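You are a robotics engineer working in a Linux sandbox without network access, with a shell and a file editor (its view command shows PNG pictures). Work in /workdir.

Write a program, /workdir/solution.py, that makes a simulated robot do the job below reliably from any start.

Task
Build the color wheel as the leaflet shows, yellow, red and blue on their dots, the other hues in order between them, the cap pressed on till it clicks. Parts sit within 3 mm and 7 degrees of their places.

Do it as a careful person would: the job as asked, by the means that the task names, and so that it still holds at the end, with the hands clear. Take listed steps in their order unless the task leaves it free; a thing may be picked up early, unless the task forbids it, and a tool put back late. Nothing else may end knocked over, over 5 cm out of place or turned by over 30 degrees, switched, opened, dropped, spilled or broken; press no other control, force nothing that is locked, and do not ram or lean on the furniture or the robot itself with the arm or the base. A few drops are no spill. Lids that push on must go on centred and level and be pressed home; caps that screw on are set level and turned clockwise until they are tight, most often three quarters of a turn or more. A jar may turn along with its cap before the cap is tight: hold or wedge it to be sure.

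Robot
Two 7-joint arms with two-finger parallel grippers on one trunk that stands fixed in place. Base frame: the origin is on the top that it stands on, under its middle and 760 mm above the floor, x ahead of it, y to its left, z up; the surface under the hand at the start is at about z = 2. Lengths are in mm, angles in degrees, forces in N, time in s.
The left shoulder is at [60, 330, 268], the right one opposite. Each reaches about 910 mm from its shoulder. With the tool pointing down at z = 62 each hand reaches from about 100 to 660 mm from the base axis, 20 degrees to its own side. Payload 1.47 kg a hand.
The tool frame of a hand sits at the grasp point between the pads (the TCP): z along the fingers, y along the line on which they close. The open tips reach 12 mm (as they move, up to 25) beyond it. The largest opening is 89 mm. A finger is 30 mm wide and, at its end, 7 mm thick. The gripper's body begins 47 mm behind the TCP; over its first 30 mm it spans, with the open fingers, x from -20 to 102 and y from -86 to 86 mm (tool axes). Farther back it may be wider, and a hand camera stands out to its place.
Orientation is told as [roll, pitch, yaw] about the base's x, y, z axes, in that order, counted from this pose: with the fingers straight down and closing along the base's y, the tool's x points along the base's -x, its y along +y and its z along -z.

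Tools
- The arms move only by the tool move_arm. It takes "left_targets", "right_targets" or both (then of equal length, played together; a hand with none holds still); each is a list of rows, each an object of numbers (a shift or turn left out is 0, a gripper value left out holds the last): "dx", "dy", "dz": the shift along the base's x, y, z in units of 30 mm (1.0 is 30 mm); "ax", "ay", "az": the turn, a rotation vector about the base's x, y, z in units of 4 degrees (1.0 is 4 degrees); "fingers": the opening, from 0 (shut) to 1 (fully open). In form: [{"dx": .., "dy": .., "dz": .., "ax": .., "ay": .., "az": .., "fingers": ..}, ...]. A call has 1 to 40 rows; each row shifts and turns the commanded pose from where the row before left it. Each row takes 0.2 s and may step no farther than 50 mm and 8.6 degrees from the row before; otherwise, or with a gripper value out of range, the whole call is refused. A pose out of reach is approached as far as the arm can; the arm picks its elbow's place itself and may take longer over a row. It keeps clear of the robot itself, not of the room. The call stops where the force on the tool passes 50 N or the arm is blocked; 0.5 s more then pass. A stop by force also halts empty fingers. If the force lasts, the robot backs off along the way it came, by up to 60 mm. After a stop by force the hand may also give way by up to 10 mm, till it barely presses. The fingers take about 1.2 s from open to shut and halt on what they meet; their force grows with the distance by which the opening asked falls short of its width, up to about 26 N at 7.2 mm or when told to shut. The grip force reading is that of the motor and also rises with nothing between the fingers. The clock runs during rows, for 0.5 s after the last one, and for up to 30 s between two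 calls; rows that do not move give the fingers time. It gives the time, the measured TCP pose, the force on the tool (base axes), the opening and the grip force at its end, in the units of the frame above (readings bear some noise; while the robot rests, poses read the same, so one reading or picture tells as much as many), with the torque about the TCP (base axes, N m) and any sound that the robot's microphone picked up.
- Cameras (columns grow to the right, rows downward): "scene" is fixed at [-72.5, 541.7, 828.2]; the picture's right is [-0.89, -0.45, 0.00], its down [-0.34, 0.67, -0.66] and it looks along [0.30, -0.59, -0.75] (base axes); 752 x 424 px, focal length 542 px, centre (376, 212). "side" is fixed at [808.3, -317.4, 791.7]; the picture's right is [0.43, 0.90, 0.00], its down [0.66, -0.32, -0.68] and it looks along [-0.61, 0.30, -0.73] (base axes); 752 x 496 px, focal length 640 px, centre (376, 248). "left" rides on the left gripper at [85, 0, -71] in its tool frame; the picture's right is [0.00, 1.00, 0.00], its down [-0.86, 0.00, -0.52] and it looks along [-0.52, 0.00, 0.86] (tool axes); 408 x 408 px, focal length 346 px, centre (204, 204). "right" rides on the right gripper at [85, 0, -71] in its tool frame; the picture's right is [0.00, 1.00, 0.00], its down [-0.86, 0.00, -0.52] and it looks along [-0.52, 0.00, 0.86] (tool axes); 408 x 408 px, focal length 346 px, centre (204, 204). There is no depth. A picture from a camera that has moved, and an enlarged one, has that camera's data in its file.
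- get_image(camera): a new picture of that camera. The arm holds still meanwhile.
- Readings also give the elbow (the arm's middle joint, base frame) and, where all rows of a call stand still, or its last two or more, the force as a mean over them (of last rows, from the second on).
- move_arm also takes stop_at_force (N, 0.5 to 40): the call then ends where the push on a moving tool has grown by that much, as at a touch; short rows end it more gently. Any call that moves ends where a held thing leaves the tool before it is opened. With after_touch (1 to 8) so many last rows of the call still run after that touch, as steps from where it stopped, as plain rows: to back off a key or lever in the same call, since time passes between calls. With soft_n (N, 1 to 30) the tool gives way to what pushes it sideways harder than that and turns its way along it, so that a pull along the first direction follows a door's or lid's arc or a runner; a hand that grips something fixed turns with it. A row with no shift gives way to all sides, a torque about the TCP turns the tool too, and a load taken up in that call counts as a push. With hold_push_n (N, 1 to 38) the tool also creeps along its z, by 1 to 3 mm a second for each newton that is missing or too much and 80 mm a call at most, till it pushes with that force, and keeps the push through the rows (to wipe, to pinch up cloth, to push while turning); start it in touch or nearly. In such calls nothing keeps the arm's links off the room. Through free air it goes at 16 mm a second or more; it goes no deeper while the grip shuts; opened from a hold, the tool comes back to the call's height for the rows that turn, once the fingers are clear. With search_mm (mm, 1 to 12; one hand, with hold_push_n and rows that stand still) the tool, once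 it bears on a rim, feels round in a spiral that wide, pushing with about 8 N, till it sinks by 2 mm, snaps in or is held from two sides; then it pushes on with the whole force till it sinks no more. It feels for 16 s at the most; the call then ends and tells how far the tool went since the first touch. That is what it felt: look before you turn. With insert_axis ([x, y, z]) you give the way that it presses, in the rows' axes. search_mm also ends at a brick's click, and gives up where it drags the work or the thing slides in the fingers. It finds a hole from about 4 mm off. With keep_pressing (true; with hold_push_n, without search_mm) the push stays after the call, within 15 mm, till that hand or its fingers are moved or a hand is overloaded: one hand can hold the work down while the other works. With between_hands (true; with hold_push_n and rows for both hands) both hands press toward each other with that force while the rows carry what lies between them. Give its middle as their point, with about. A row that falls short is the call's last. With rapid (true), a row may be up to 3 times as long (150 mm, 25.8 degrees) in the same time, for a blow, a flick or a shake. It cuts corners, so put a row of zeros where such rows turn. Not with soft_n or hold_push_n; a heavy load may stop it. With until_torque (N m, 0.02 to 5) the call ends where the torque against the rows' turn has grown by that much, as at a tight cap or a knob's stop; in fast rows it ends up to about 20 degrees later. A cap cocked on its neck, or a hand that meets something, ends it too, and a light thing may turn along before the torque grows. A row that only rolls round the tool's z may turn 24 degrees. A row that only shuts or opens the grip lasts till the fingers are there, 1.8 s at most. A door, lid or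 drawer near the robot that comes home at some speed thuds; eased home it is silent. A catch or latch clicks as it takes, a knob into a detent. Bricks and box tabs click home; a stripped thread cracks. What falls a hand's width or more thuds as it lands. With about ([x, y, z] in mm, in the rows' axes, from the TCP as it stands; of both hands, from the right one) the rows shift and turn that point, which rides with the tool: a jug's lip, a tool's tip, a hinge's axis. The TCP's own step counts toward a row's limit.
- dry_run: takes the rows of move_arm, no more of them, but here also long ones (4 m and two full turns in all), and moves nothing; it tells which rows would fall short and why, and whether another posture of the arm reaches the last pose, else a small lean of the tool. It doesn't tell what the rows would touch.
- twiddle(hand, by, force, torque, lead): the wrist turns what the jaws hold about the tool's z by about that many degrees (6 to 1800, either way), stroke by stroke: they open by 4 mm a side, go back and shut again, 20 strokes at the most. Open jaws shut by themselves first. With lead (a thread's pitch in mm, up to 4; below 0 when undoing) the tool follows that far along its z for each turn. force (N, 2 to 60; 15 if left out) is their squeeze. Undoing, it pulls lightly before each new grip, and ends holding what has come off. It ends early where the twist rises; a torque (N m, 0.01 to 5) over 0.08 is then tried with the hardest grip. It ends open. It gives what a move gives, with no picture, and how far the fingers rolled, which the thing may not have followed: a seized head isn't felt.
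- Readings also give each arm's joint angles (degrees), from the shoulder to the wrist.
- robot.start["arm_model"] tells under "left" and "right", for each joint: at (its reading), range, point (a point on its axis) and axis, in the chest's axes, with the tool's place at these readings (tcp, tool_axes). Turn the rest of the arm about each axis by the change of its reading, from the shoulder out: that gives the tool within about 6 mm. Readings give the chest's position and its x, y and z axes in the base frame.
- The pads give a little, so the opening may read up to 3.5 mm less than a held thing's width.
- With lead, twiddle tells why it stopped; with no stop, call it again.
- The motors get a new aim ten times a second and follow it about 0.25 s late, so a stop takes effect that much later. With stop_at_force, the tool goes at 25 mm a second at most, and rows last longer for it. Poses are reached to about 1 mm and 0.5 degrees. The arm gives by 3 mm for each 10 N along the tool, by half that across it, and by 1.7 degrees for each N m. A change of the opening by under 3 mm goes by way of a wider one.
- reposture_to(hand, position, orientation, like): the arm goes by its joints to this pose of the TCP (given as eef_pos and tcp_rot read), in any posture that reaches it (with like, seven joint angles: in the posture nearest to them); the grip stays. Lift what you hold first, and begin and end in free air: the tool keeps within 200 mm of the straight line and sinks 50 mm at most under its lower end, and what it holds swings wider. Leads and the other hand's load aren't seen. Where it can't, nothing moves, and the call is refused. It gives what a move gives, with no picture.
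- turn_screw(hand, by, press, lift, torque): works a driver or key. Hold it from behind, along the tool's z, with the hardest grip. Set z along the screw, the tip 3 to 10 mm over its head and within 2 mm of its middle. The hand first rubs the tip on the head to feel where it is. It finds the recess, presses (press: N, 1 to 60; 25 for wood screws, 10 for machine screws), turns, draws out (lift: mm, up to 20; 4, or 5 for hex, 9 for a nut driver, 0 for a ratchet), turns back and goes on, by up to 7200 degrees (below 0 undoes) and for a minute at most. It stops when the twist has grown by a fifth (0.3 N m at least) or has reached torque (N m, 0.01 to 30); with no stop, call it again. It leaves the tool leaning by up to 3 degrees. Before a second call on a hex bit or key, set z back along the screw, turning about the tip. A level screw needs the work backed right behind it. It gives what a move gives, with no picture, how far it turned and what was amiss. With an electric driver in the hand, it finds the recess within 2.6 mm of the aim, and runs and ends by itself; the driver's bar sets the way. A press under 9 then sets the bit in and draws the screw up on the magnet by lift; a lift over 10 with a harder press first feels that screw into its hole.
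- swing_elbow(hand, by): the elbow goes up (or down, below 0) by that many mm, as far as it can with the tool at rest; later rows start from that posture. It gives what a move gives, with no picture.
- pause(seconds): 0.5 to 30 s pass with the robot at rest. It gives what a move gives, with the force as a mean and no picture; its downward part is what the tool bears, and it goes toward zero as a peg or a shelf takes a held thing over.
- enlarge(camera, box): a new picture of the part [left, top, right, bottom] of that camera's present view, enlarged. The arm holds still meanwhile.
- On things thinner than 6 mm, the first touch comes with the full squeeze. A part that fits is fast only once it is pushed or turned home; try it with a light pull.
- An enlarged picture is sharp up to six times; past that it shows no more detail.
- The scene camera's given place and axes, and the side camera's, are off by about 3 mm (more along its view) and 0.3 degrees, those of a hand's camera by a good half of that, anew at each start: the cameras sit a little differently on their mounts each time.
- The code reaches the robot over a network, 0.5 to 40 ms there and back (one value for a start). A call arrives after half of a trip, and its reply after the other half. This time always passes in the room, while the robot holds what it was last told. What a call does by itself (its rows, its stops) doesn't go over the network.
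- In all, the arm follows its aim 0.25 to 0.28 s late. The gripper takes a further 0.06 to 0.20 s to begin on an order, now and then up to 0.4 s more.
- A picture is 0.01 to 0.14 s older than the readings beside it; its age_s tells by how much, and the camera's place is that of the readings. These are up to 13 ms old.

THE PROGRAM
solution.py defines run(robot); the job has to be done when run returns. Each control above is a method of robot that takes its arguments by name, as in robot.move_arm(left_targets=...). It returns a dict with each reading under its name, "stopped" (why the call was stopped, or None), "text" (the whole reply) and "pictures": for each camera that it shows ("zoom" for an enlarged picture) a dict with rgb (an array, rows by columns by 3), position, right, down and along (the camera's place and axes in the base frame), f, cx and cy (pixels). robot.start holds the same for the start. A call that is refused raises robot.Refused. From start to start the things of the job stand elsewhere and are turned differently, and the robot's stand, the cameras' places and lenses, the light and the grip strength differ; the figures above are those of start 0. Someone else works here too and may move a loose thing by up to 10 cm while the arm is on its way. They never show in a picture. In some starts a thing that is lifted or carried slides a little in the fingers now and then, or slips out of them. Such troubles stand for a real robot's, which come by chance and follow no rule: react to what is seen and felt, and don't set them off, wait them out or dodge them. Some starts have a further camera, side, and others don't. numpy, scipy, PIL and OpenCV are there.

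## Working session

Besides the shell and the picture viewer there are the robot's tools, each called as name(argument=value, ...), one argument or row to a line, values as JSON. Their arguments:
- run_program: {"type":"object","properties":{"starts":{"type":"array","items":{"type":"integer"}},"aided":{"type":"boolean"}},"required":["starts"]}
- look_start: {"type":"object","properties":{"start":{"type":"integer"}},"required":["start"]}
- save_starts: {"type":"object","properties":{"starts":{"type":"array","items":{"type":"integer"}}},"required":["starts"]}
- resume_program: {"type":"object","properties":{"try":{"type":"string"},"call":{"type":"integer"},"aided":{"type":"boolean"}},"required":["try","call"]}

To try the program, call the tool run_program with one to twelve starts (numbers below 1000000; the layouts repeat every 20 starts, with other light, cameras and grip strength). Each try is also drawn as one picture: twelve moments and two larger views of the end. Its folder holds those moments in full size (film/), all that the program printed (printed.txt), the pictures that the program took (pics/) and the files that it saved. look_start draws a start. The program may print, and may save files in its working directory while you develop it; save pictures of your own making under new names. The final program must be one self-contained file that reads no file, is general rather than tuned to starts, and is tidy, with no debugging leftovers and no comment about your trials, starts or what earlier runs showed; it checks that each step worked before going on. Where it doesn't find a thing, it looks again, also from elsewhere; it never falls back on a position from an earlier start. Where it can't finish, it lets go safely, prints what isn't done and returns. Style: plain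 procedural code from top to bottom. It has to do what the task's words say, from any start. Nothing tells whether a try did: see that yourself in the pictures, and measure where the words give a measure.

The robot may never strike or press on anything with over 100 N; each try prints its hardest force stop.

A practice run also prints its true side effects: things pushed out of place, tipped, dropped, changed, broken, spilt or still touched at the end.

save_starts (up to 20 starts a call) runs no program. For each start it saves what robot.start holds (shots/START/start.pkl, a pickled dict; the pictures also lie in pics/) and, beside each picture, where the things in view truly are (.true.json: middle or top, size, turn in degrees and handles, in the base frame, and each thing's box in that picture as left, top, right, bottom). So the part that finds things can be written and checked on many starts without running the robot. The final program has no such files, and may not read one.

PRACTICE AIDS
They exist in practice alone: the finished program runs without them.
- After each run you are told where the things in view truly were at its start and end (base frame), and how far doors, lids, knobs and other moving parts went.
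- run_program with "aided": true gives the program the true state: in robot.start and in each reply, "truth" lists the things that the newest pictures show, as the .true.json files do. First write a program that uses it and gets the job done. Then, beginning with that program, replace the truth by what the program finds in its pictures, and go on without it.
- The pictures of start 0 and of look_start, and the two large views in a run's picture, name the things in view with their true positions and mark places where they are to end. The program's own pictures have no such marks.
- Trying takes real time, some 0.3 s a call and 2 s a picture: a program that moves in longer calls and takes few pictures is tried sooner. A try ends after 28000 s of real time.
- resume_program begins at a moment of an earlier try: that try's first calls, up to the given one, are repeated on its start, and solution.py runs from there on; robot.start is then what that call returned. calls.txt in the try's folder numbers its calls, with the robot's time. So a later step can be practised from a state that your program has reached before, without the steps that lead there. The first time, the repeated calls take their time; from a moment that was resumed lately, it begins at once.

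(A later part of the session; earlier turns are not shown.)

```bash
cd /workdir && ls && wc -l src/*.py && cat build.py dbg.py x2.py
```

```text
build.py
calshape.py
dbg.py
dev.py
ed.py
geo.py
kin.py
lg.sh
lib0.py
lib1.py
mont.py
mont2.py
pics
runs
shots
solution.py
src
start0
sv.py
t1.py
t10.py
t11.py
t12.py
t13.py
t14.py
t15.py
t16.py
t17.py
t18.py
t19.py
t2.py
t20.py
t21.py
t22.py
t23.py
t24.py
t25.py
t26.py
t27.py
t28.py
t29.py
t3.py
t4.py
t5.py
t6.py
t7.py
t8.py
t9.py
v
x1.py
x2.py
x3.py
   56 src/p0_head.py
  114 src/p1_shapes.py
  196 src/p2_vision.py
  259 src/p3_find.py
  308 src/p4_arm.py
  148 src/p5_table.py
  129 src/p6_plan.py
  213 src/p7_job.py
 1423 total
import glob,sys
s=''.join(open(f).read() for f in sorted(glob.glob('/workdir/src/p*.py'))).rstrip()+'\n'
for f in sys.argv[1:]: s+=open(f).read()
open('/workdir/solution.py','w').write(s); compile(s,'s','exec'); print(len(s.split('\n')),'lines')

# ======== development only
import pickle as _pk, time as _time, functools as _ft
np.set_printoptions(suppress=True,linewidth=250,precision=1)
_N={'v':0,'c':0}; _LOG=open('log.txt','w')
def _log(*a):
    print('[%d %.0f]'%(_N['c'],ROBOT['now']['t'] if 'now' in ROBOT else 0),*a,file=_LOG,flush=True)
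_call=call
def call(control,**k):
    try: r=_call(control,**k)
    except Exception as e: _log('   ! refused',control,str(e)[:80],np.round(k.get('position',0)),np.round(k.get('like',0))); raise
    if control!='dry_run': _N['c']+=1
    if r.get('truth'): _N['truth']=r['truth']
    odd=[l[:150] for l in r['text'].split('\n') if any(w in l for w in ('reach','sound','heard','short','click','thud','search','sank','sunk'))]
    st=r.get('stopped') or ''
    if (st and 'as much as was asked' not in st) or odd or _N.get('all'): _log('   !',control,st[:110],odd,_N.get('all') and [(h,reading(h,'eef_pos'),reading(h,'contact_force')) for h in SIDES if HELD[h]],_N.get('all') and [x for x in r if x[:4] not in ('left','righ')])
    return r
_mv=make_view
def make_view(picture,hand,tl,width):
    v=_mv(picture,hand,tl,width); _N['v']+=1; v['id']=_N['v']
    p=dict(picture,hand=hand,tool=tl,width=width,truth=_N.get('truth'),mount=dict(MOUNT),call=_N['c'],held=HELD[hand] and HELD[hand]['held'],base=WORLD.get('base'),poses={q['name']:q['pose'] for q in WORLD['parts']})
    _pk.dump(p,open('v%03d.pkl'%_N['v'],'wb')); return v
def _wrap(name,fmt):
    if name not in globals(): return
    f=globals()[name]
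    @_ft.wraps(f)
    def g(*a,**k):
        t=_time.process_time(); r=f(*a,**k); s=fmt(r,*a,**k)
        if s is not None: _log(name,s,'(%.1fs)'%(_time.process_time()-t) if _time.process_time()-t>1 else '')
        return r
    globals()[name]=g
def _p(T): return None if T is None else '%s y%.1f t%.1f'%(T[:3,3].round(1),np.degrees(np.arctan2(T[1,0],T[0,0])),tilt(T))
_wrap('travel',lambda r,h,goal,*a,**k: None if r and abs(reading(h,'joint angles')[2])<25 else '%s %s to %s at %s q %s want %s'%(h,r,_p(goal),_p(tool(h)),reading(h,'joint angles').round(),postures(h,goal[None])[0][0].round()))
_wrap('look',lambda r,h,P,d,*a,**k: '%s %s %s -> %s'%(h,np.round(P),d,r and r['id']))
_wrap('calibrate',lambda r,v,p:'%s share %.2f L %s R %s'%(_p(r),fit(v,BASE,r,None,[.1]*6,(1,))[1],MOUNT['left'][:3,3].round(1),MOUNT['right'][:3,3].round(1)))

_wrap('map_room',lambda r,v:'trays %s'%[_p(t) for t in WORLD['trays']])
def _tr(part):
    t=[t for t in _N.get('truth') or [] if t['name']==part['name']]
    return 'true %s y%s t%s'%(t[0]['centre'],(t[0]['yaw']+270)%360-180,t[0].get('tilt')) if t else ''
_wrap('inspect',lambda r,p,g:'%s %.2f %s mid %s v%s %s'%(p['name'],r[0],_p(r[1]),r[1] is not None and middle(p,r[1]).round(1),[v['id'] for v in r[2]],_tr(p)))
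_wrap('plan',lambda r,p:'%s %s lean %.0f pitch %.0f c%s rest %s'%(p['name'],r[0],tilt(r[1]@r[2]@DOWN),twist(r[2]@DOWN)[4] if 0 else tilt(r[2]@DOWN),place(inverse(r[2]),[(0,0,16)])[0].round(),_p(r[3])))
_wrap('support',lambda r,v,p,pose,*a:'%.2f v%s %s'%(r,[x['id'] for x in v],_p(pose)) if len(v)==1 else None)
_wrap('feel',lambda r,h,g,*a:None if HELD[h] or r<1 else 'short %.1f F%s'%(r,reading(h,'contact_force')))
_wrap('pick_up',lambda r,h,p,g:'%s w%.1f'%(r,reading(h,'width')))
_mh=measure_held; _fit=fit
def fit(*a,**k):
    r=_fit(*a,**k); _N['fit']=r; _N['sh']=_N.get('sh',[])[-30:]+[r[1]]; _N['fits']=_N.get('fits',0)+1; return r
def measure_held(hand,part):
    b=part['held'].copy(); n=_N.get('fits',0); r=_mh(hand,part); T=shift(z=20)
    _log('held v%d'%_N['v'],r,'w%.1f'%reading(hand,'width'),'s%s n%d'%(np.round(100*np.array(_N['sh'][n-_N['fits']:][:2])).astype(int),_N['fits']-n),'moved',twist(inverse(T)@part['held']@inverse(b)@T).round(1),'off',twist(inverse(WORLD['base']@part['home'])@carried(hand)).round(1)); return r
_wrap('base_in_place',lambda r,h,p:'%s %.2f %s'%(r,_N['fit'][1],twist(inverse(WORLD['base'])@_N['fit'][0]).round(1)))
_wrap('follow_base',lambda r,h:'%s %.2f'%(_p(WORLD['base']),_N['fit'][1]))
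_wrap('locate',lambda r,p:'%s %.1f mm %.1f deg %s'%(p['name'],*misplacement(p,p['pose']),twist(inverse(WORLD['base']@p['home'])@p['pose']).round(1)[:5] if misplacement(p,p['pose'])[0]<20 else ''))
_wrap('hover',lambda r,h,p,t:None if r is not None else 'NONE gap %s'%[clearance(obstacles(),(x@inverse(p['held']))[None],HANDLES[p['kind']].width+6).round(1) for x,_ in t[:3]])
_wrap('lower',lambda r,h,*t:'high %.1f F%s'%(r,reading(h,'contact_force')))
_wrap('search',lambda r,h,*t:'high %.1f %s'%(r,ROBOT['now']['text'][:400].replace('\n','|')))
_wrap('put_aside',lambda r,h,p,t:_p(p['pose']))
_wrap('resurvey',lambda r:'')
_wrap('note_parts',lambda r,v:'missing %s'%[p['name'] for p in WORLD['parts'] if p['pose'] is None])
_wrap('install',lambda r,p:'DONE '+p['name'])
_pc=press_cap
def press_cap(*a):
    _N['all']=1; r=_pc(*a); _N['all']=0; return r

def run(robot):
    try:
        begin(robot)
        for part in WORLD['parts'][-3:]:
            install(part)
    except Stuck as reason:
        print(f'Not finished: {reason}.')
    for hand in SIDES:
        park(hand)
```

```bash
cd /workdir && cat src/p0_head.py src/p1_shapes.py src/p7_job.py
```

```text
"""Builds the color wheel: center pieces, twelve tiles, collar, pointer and cap.

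Every part is located by fitting its shape to hand-camera pictures, measured again in the fingers over its
place, lowered by touch and checked once it is let go. Lengths are in mm, angles in degrees, forces in N.
"""
import collections
import itertools

import cv2
import numpy as np
from scipy.spatial import ConvexHull
from scipy.spatial.transform import Rotation


# ---------------------------------------------------------------- frames

def frame(axes=np.eye(3), origin=(0, 0, 0)):
    pose = np.eye(4)
    pose[:3, :3], pose[:3, 3] = axes, origin
    return pose


def shift(x=0, y=0, z=0):
    return frame(origin=(x, y, z))


def turn(x=0, y=0, z=0):
    return frame(Rotation.from_rotvec([x, y, z], degrees=True).as_matrix())


def inverse(pose):
    return np.linalg.inv(pose)


def place(pose, points):
    """Points given in a frame (or in a stack of frames), as seen from outside it."""
    return np.asarray(points, float) @ np.swapaxes(pose[..., :3, :3], -1, -2) + pose[..., None, :3, 3]


def twist(pose):
    """The shift and the rotation vector of a pose."""
    return np.r_[pose[:3, 3], Rotation.from_matrix(pose[:3, :3]).as_rotvec(degrees=True)]


def untwist(six):
    return shift(*six[:3]) @ turn(*six[3:])


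def tilt(pose):
    return np.degrees(np.arccos(np.clip(pose[..., 2, 2], -1, 1)))


def unit(vectors):
    return vectors / (np.linalg.norm(vectors, axis=-1, keepdims=True) + 1e-12)


# ---------------------------------------------------------------- shapes of the kit

def circle(radius, sides=24, phase=0.0):
    angle = np.radians(phase + np.arange(sides) * 360 / sides)
    return radius * np.c_[np.cos(angle), np.sin(angle)]


def mirrored(half):
    """A counterclockwise outline from its half at positive y."""
    return np.array(half + [(x, -y) for x, y in half[::-1] if y], float)


def solid(outline, *levels):
    """The corners of a convex solid: an outline at several heights, each drawn in by some mm."""
    side = unit(np.roll(outline, -1, 0) - outline)
    inward = np.c_[-side[:, 1], side[:, 0]]
    before = np.roll(inward, 1, 0)
    mitre = (inward + before) / (1 + (inward * before).sum(1, keepdims=True))
    return np.concatenate([np.c_[outline + inset * mitre, np.full(len(outline), z)] for z, inset in levels])


def box(xs, ys, zs):
    return np.array(list(itertools.product(xs, ys, zs)), float)


def faces(corners):
    return np.unique(ConvexHull(corners).equations.round(4), axis=0)


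def edge_samples(start, end, normal_a, normal_b, spacing):
    """Rows of: point, piece of edge, and the normals of the two faces that meet there."""
    count = max(1, round(np.linalg.norm(end - start) / spacing))
    piece = (end - start) / count
    return [np.r_[start + (i + .5) * piece, piece, normal_a, normal_b] for i in range(count)]


def shape(solids, marks=(), spacing=2.0):
    """A thing made of convex solids; marks are further edges on it: (outline, height, +1 facing up or -1 down)."""
    rows, sharp = [], []
    for corners in solids:
        hull = ConvexHull(corners)
        for i, j in zip(np.repeat(np.arange(len(hull.simplices)), 3), hull.neighbors.ravel()):
            a, b = hull.equations[i, :3], hull.equations[j, :3]
            if i < j and a @ b < .9995:
                start, end = corners[np.intersect1d(hull.simplices[i], hull.simplices[j])]
                samples = edge_samples(start, end, a, b, spacing)
                rows += samples
                sharp += [a @ b < .5] * len(samples)
    for outline, z, facing in marks:
        rim = np.c_[outline, np.full(len(outline), z)]
        for start, end in zip(rim, np.roll(rim, 1, 0)):
            samples = edge_samples(start, end, (0, 0, facing), (0, 0, facing), spacing)
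            rows += samples
            sharp += [True] * len(samples)
    corners = np.concatenate(solids)
    return {'edges': np.array(rows).reshape(-1, 4, 3), 'sharp': np.array(sharp), 'solids': solids,
            'faces': [faces(s) for s in solids], 'corners': corners[ConvexHull(corners).vertices]}


def plate(half):
    return solid(mirrored(half), (0, 1), (1, 0), (8.2, 0), (8.9, .7))


# A part's frame: z up from its bottom, through its knob or hole; x outward once it is in the wheel.
FLOOR, RIM, PIN_TOP, INNER, OUTER = 18.0, 23.1, 66.0, 30.1, 67.2
RIM_OUTLINE = circle(89.8 / np.cos(np.radians(15)), 12, 15)
BASE_BODY = solid(RIM_OUTLINE, (0, 0), (RIM, 0))
ROUND_KNOB = solid(circle(6.1), (8, 0), (24.3, 0), (25, .7))
SQUARE_KNOB = solid(mirrored([(5.75, 5.75), (-5.75, 5.75)]), (8, 0), (21.6, 0), (22.3, .7))
TILE = plate([(14.95, 20.1), (-14.95, 12.1)])
BLADE = mirrored([(61, .1), (8, 6.15)])
SHAPES = {
    'center': shape([plate([(18.5, 13.0), (5.4, 35.7), (-4.4, 41.2), (-18.95, 16.05)]), ROUND_KNOB]),
    'round tile': shape([TILE, ROUND_KNOB]),
    'square tile': shape([TILE, SQUARE_KNOB]),
    'collar': shape([solid(circle(8.45), (.4, 0), (23.6, 0))], [(circle(4.4), 23.7, 1), (circle(4.4), .3, -1)]),
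    'pointer': shape([solid(circle(10.8), (.2, 0), (10.8, 0))] + [solid(s * BLADE, (4.3, 0), (6.7, 0)) for s in (1, -1)]),
    'cap': shape([solid(circle(8), (0, 0), (12.1, 0), (15.1, 1.4))], [(circle(6.6), 15.1, 1), (circle(4.2), -.01, -1)]),
}
BASE = shape([solid(circle(3.85), (RIM, 0), (PIN_TOP - 2, 0), (PIN_TOP, 2))],
             [(RIM_OUTLINE, RIM, 1), (circle(9.5), RIM - .2, 1)]
             + [(circle(9.4, 16) + r * way, FLOOR + .2, 1) for way in circle(1, 3) for r in (INNER, OUTER)], 3.5)
TRAY = shape([box((-89.7, 89.7), (-112.7, 112.7), (-8, 0))], spacing=5)

# Hue, its spread, least and most saturation; for a gray, +1 if it is lighter than what is round it and -1 if darker.
Paint = collections.namedtuple('Paint', 'hue spread least most shade', defaults=(2, 0))
BROWN, BLACK, WHITE = Paint(25, 8, .27, .75), Paint(0, 999, -1, .3, -1), Paint(0, 999, -1, .3, 1)
# Clockwise round the wheel from the yellow dot.
PAINTS = {'yellow': Paint(54, 9, .5), 'amber': Paint(39, 7.5, .58), 'orange': Paint(22, 6, .58),
          'vermilion': Paint(11.5, 5, .55), 'red': Paint(359, 7, .48), 'magenta': Paint(329, 15, .4),
          'violet': Paint(277, 16, .3), 'indigo': Paint(246, 13, .3), 'blue': Paint(221, 12, .42),
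          'teal': Paint(183, 18, .36), 'green': Paint(129, 22, .36), 'lime': Paint(85, 16, .48)}


def new_part(name, kind, paint, home):
    return {'name': name, 'kind': kind, 'shape': SHAPES[kind], 'paint': paint, 'home': home, 'pose': None,
            'views': [], 'done': False}


def kit():
    """The parts in the leaflet's order, each with its place in the base's frame."""
    def pocket(hue, radius):
        return turn(z=-30 * list(PAINTS).index(hue)) @ shift(radius, 0, FLOOR)

    primaries, secondaries = ['blue', 'red', 'yellow'], ['green', 'violet', 'orange']
    tertiaries = ['lime', 'teal', 'indigo', 'magenta', 'vermilion', 'amber']
    return ([new_part(hue + ' center piece', 'center', PAINTS[hue], pocket(hue, INNER)) for hue in primaries]
            + [new_part(hue + ' tile', 'round tile', PAINTS[hue], pocket(hue, OUTER)) for hue in primaries + secondaries]
            + [new_part(hue + ' tile', 'square tile', PAINTS[hue], pocket(hue, OUTER)) for hue in tertiaries]
            + [new_part('collar', 'collar', BROWN, shift(z=RIM)),
               new_part('pointer', 'pointer', BLACK, shift(z=RIM + 24)),
               new_part('cap', 'cap', WHITE, shift(z=RIM + 35))])


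# ---------------------------------------------------------------- moving a part

def backed(goal, distance):
    """A tool pose drawn back from a grip, as near to straight up as the pads allow."""
    closing = goal[:3, 1]
    return shift(*distance * unit(np.array([0, 0, 1]) - closing[2] * closing)) @ goal


def feel(hand, goal, force=4):
    """Moves to a pose, slowly at the end, till something is touched. Gives the mm that were left."""
    way = goal[:3, 3] - tool(hand)[:3, 3]
    near = shift(*-unit(way) * 14) @ goal
    if np.linalg.norm(way) < 18 or not drive(hand, [near], 4, rest=0, stop_at_force=force):
        drive(hand, [goal], 1.5, stop_at_force=force)
    return (goal[:3, 3] - tool(hand)[:3, 3]) @ unit(way)


def holds(hand, part):
    return -4.5 < reading(hand, 'width') - HANDLES[part['kind']].width < 4


def carried(hand):
    """The pose of the part in a hand."""
    return tool(hand) @ HELD[hand]['held']


def let_go(hand, part):
    """Opens the fingers just enough and draws back."""
    if holds(hand, part) or reading(hand, 'width') > 2:
        set_fingers(hand, max(HANDLES[part['kind']].width, reading(hand, 'width')) + 6)
    if HELD[hand]:
        part['pose'], HELD[hand] = carried(hand), None
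    drive(hand, [backed(tool(hand), 20)], 5, rest=0)
    drive(hand, [shift(z=45) @ tool(hand)], 20)


def pick_up(hand, part, grip):
    """Checks that a part is still there, grips it and lifts it. Gives whether it is held."""
    make_room(hand)
    if not travel(hand, backed(part['pose'] @ grip, 65), HANDLES[part['kind']].opening):
        WORLD['failed'].append((hand, part['pose'] @ grip))
        return False
    view, others = take_view(hand, middle(part), close_up(part) - 15), hiding(part)
    pose, _ = settle(part['views'] + [view], part, part['pose'], (2, 1.5, 1, .7), others)
    if support([view], part, pose, others) < .5 * support(part['views'], part, pose, others):
        WORLD['failed'].append((hand, part['pose'] @ grip))
        return False
    part['pose'] = shift(z=footing(part, pose)[0]) @ pose
    goal = part['pose'] @ grip
    drive(hand, [backed(goal, 40)], 20, rest=1)
    short = feel(hand, goal)
    if short > 1.5:
        drive(hand, [backed(tool(hand), 1)])
    if short < 6:
        set_fingers(hand, 0)
    if short >= 6 or not holds(hand, part):
        WORLD['failed'].append((hand, goal))
        let_go(hand, part)
        return False
    part.update(held=inverse(tool(hand)) @ part['pose'], origin=part['pose'], pose=None)
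    HELD[hand] = part
    drive(hand, [backed(tool(hand), 14)], 4, rest=0)
    drive(hand, [shift(z=max(85 - lowest(part, carried(hand)), 0)) @ tool(hand)], 20, rest=1)
    return True


def measure_held(hand, part):
    """Looks how a part sits in the fingers. Gives whether it was seen there.

    One view tells little about the distance of a small part, so any slide of it is taken to be downward."""
    view = take_view(hand, middle(part, carried(hand)), close_up(part) - 20)
    if not holds(hand, part):
        return False
    closing, up = tool(hand)[:3, 1], backed(tool(hand), 1)[:3, 3] - tool(hand)[:3, 3]
    pads = frame(np.array([np.cross(closing, up), closing, up]).T, place(tool(hand), [(0, 0, 20)])[0])
    pose, best = fit([view], part['shape'], carried(hand), part['paint'], (.1, 1, .3, 1, .2, 3), (2, 1.5, 1, .7, .7), axes=pads)
    play = (2 if part['home'][:2, 3].any() else .25, 1.5, 3, 2, 6, 8)
    for along, down, pitch in sorted(itertools.product((0, -7, 7), (0, 5), (0, -20, 20)), key=np.count_nonzero):
        guess = pads @ shift(along, 0, -down) @ turn(y=pitch) @ inverse(pads) @ carried(hand)
        slid, share = fit([view], part['shape'], guess, part['paint'], play, axes=pads)
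        share -= .06 + .04 * np.count_nonzero((along, down, pitch))
        if share > best:
            pose, best = slid, share
        if best > .55:
            break
    if best > .3:
        part['held'] = inverse(tool(hand)) @ pose
    return best > .3


def base_in_place(hand, part):
    """Whether a hand over the base sees it where it was."""
    others = hiding() + [moved_faces(carried(hand), planes) for planes in part['shape']['faces']]
    pose, share = fit([take_view(hand)], BASE, WORLD['base'], None, (2, 2, .5, .2, .2, 1.5), (3, 2, 1.5, 1, 1), others)
    off = twist(inverse(WORLD['base']) @ pose)
    return share > .5 and np.linalg.norm(off[:2]) < 1.1 and abs(off[5]) < .9


def hover(hand, part, targets):
    """Carries a part over the easiest of the targets, turned in any way that leaves it alike. Gives that one, or None."""
    handle, maps = HANDLES[part['kind']], obstacles(brush=1)
    spins = TURNS[::handle.alike // 15]
    poses = np.concatenate([target @ spins for target, _ in targets])
    tools = poses @ inverse(part['held'])
    costs = ease(hand, tools, handle.width + 6, maps, -1) + np.repeat([extra for _, extra in targets], len(spins))
    costs += np.abs(postures(hand, tools)[0][:, 6] - reading(hand, 'joint angles')[6]) / 200
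    for index in costs.argsort()[:min(5, np.isfinite(costs).sum())]:
        if travel(hand, shift(z=PIN_TOP + 20 - lowest(part, poses[index])) @ tools[index]):
            return poses[index]
        WORLD['failed'].append((hand, tools[index]))
    return None


def line_up(hand, part, wanted):
    """Brings a held part to a pose by sight, coming from above. Gives whether it is still seen in the fingers."""
    for tries in range(4):
        goal = wanted @ inverse(part['held'])
        if tries == 0:
            drive(hand, [shift(z=max(tool(hand)[2, 3] - goal[2, 3], 0)) @ goal], rest=0)
        drive(hand, [goal], 5, stop_at_force=4)
        if not measure_held(hand, part):
            return False
        off = twist(inverse(wanted) @ carried(hand))
        if np.linalg.norm(off[:2]) < .7 + .15 * tries and abs(off[2]) < 3 and np.linalg.norm(off[3:]) < 2:
            break
    return True


def lower(hand, target, force=4):
    """Lowers a held part by touch. Gives the mm that it stays above the target."""
    feel(hand, shift(z=target[2, 3] - 1.5 - carried(hand)[2, 3]) @ tool(hand), force)
    return carried(hand)[2, 3] - target[2, 3]


def search(hand, target, force):
    call('move_arm', **{hand + '_targets': [{'dx': 0.}] * 5}, hold_push_n=force, search_mm=4, insert_axis=[0, 0, -1])
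    return carried(hand)[2, 3] - target[2, 3]


def put_aside(hand, part, poses):
    """Sets a held part down at one of the poses, or else back where it was picked up."""
    target = hover(hand, part, [(pose, 0) for pose in poses] + [(part['origin'], 30)])
    if target is None:
        raise Stuck(f"no place was found for the {part['name']}")
    if measure_held(hand, part):
        line_up(hand, part, shift(z=10) @ target)
    if holds(hand, part):
        lower(hand, shift(z=-4) @ target)
    let_go(hand, part)


def put_home(hand, part):
    """Takes a held part to its place in the wheel and lowers it there. Gives whether it went in."""
    on_pin = not part['home'][:2, 3].any()
    for tries in range(4):
        target, held = hover(hand, part, homes(part)), part['held']
        if target is None or not measure_held(hand, part):
            return False
        slide = twist(inverse(held) @ part['held'])
        if tries < 2 and not base_in_place(hand, part):
            follow_base(OTHER[hand])
            make_room(hand)
        elif tries > 1 or np.linalg.norm(slide) < 5:
            entry = WORLD['base'][2, 3] + (PIN_TOP if on_pin else RIM) + 4 - target[2, 3]
            if not line_up(hand, part, shift(z=entry) @ target):
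                return False
            high = lower(hand, target, 9 if on_pin else 4)
            if on_pin and part['kind'] != 'cap' and high > entry - 12:
                high = search(hand, target, 8)
            if part['kind'] == 'cap':
                press_cap(hand, part)
                return True
            if high < (entry - 12 if on_pin else 2.5):
                return True
            drive(hand, [shift(z=entry + 15 - high) @ tool(hand)], 5)
    return False


def press_cap(hand, part):
    for force in (8, 15, 25, 35):
        drive(hand, [shift(z=-12) @ tool(hand)], 1, stop_at_force=force)


def install(part):
    """Brings a part home, trying anew till it is seen to be there."""
    for attempt in range(10):
        if attempt in (4, 7):
            resurvey()
        locate(part)
        if at_home(part, part['pose']):
            part['done'] = True
            return
        hand, part['pose'], grip, rest = plan(part)
        if not pick_up(hand, part, grip):
            continue
        if rest is not None:
            put_aside(hand, part, [rest])
        elif put_home(hand, part) or not holds(hand, part):
            let_go(hand, part)
        else:
            put_aside(hand, part, np.concatenate(rests(part, [np.eye(4), part['origin']])))
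    raise Stuck(f"the {part['name']} could not be put in its place")


def run(robot):
    try:
        begin(robot)
        for part in WORLD['parts']:
            install(part)
    except Stuck as reason:
        print(f'Not finished: {reason}.')
    for hand in SIDES:
        park(hand)
```

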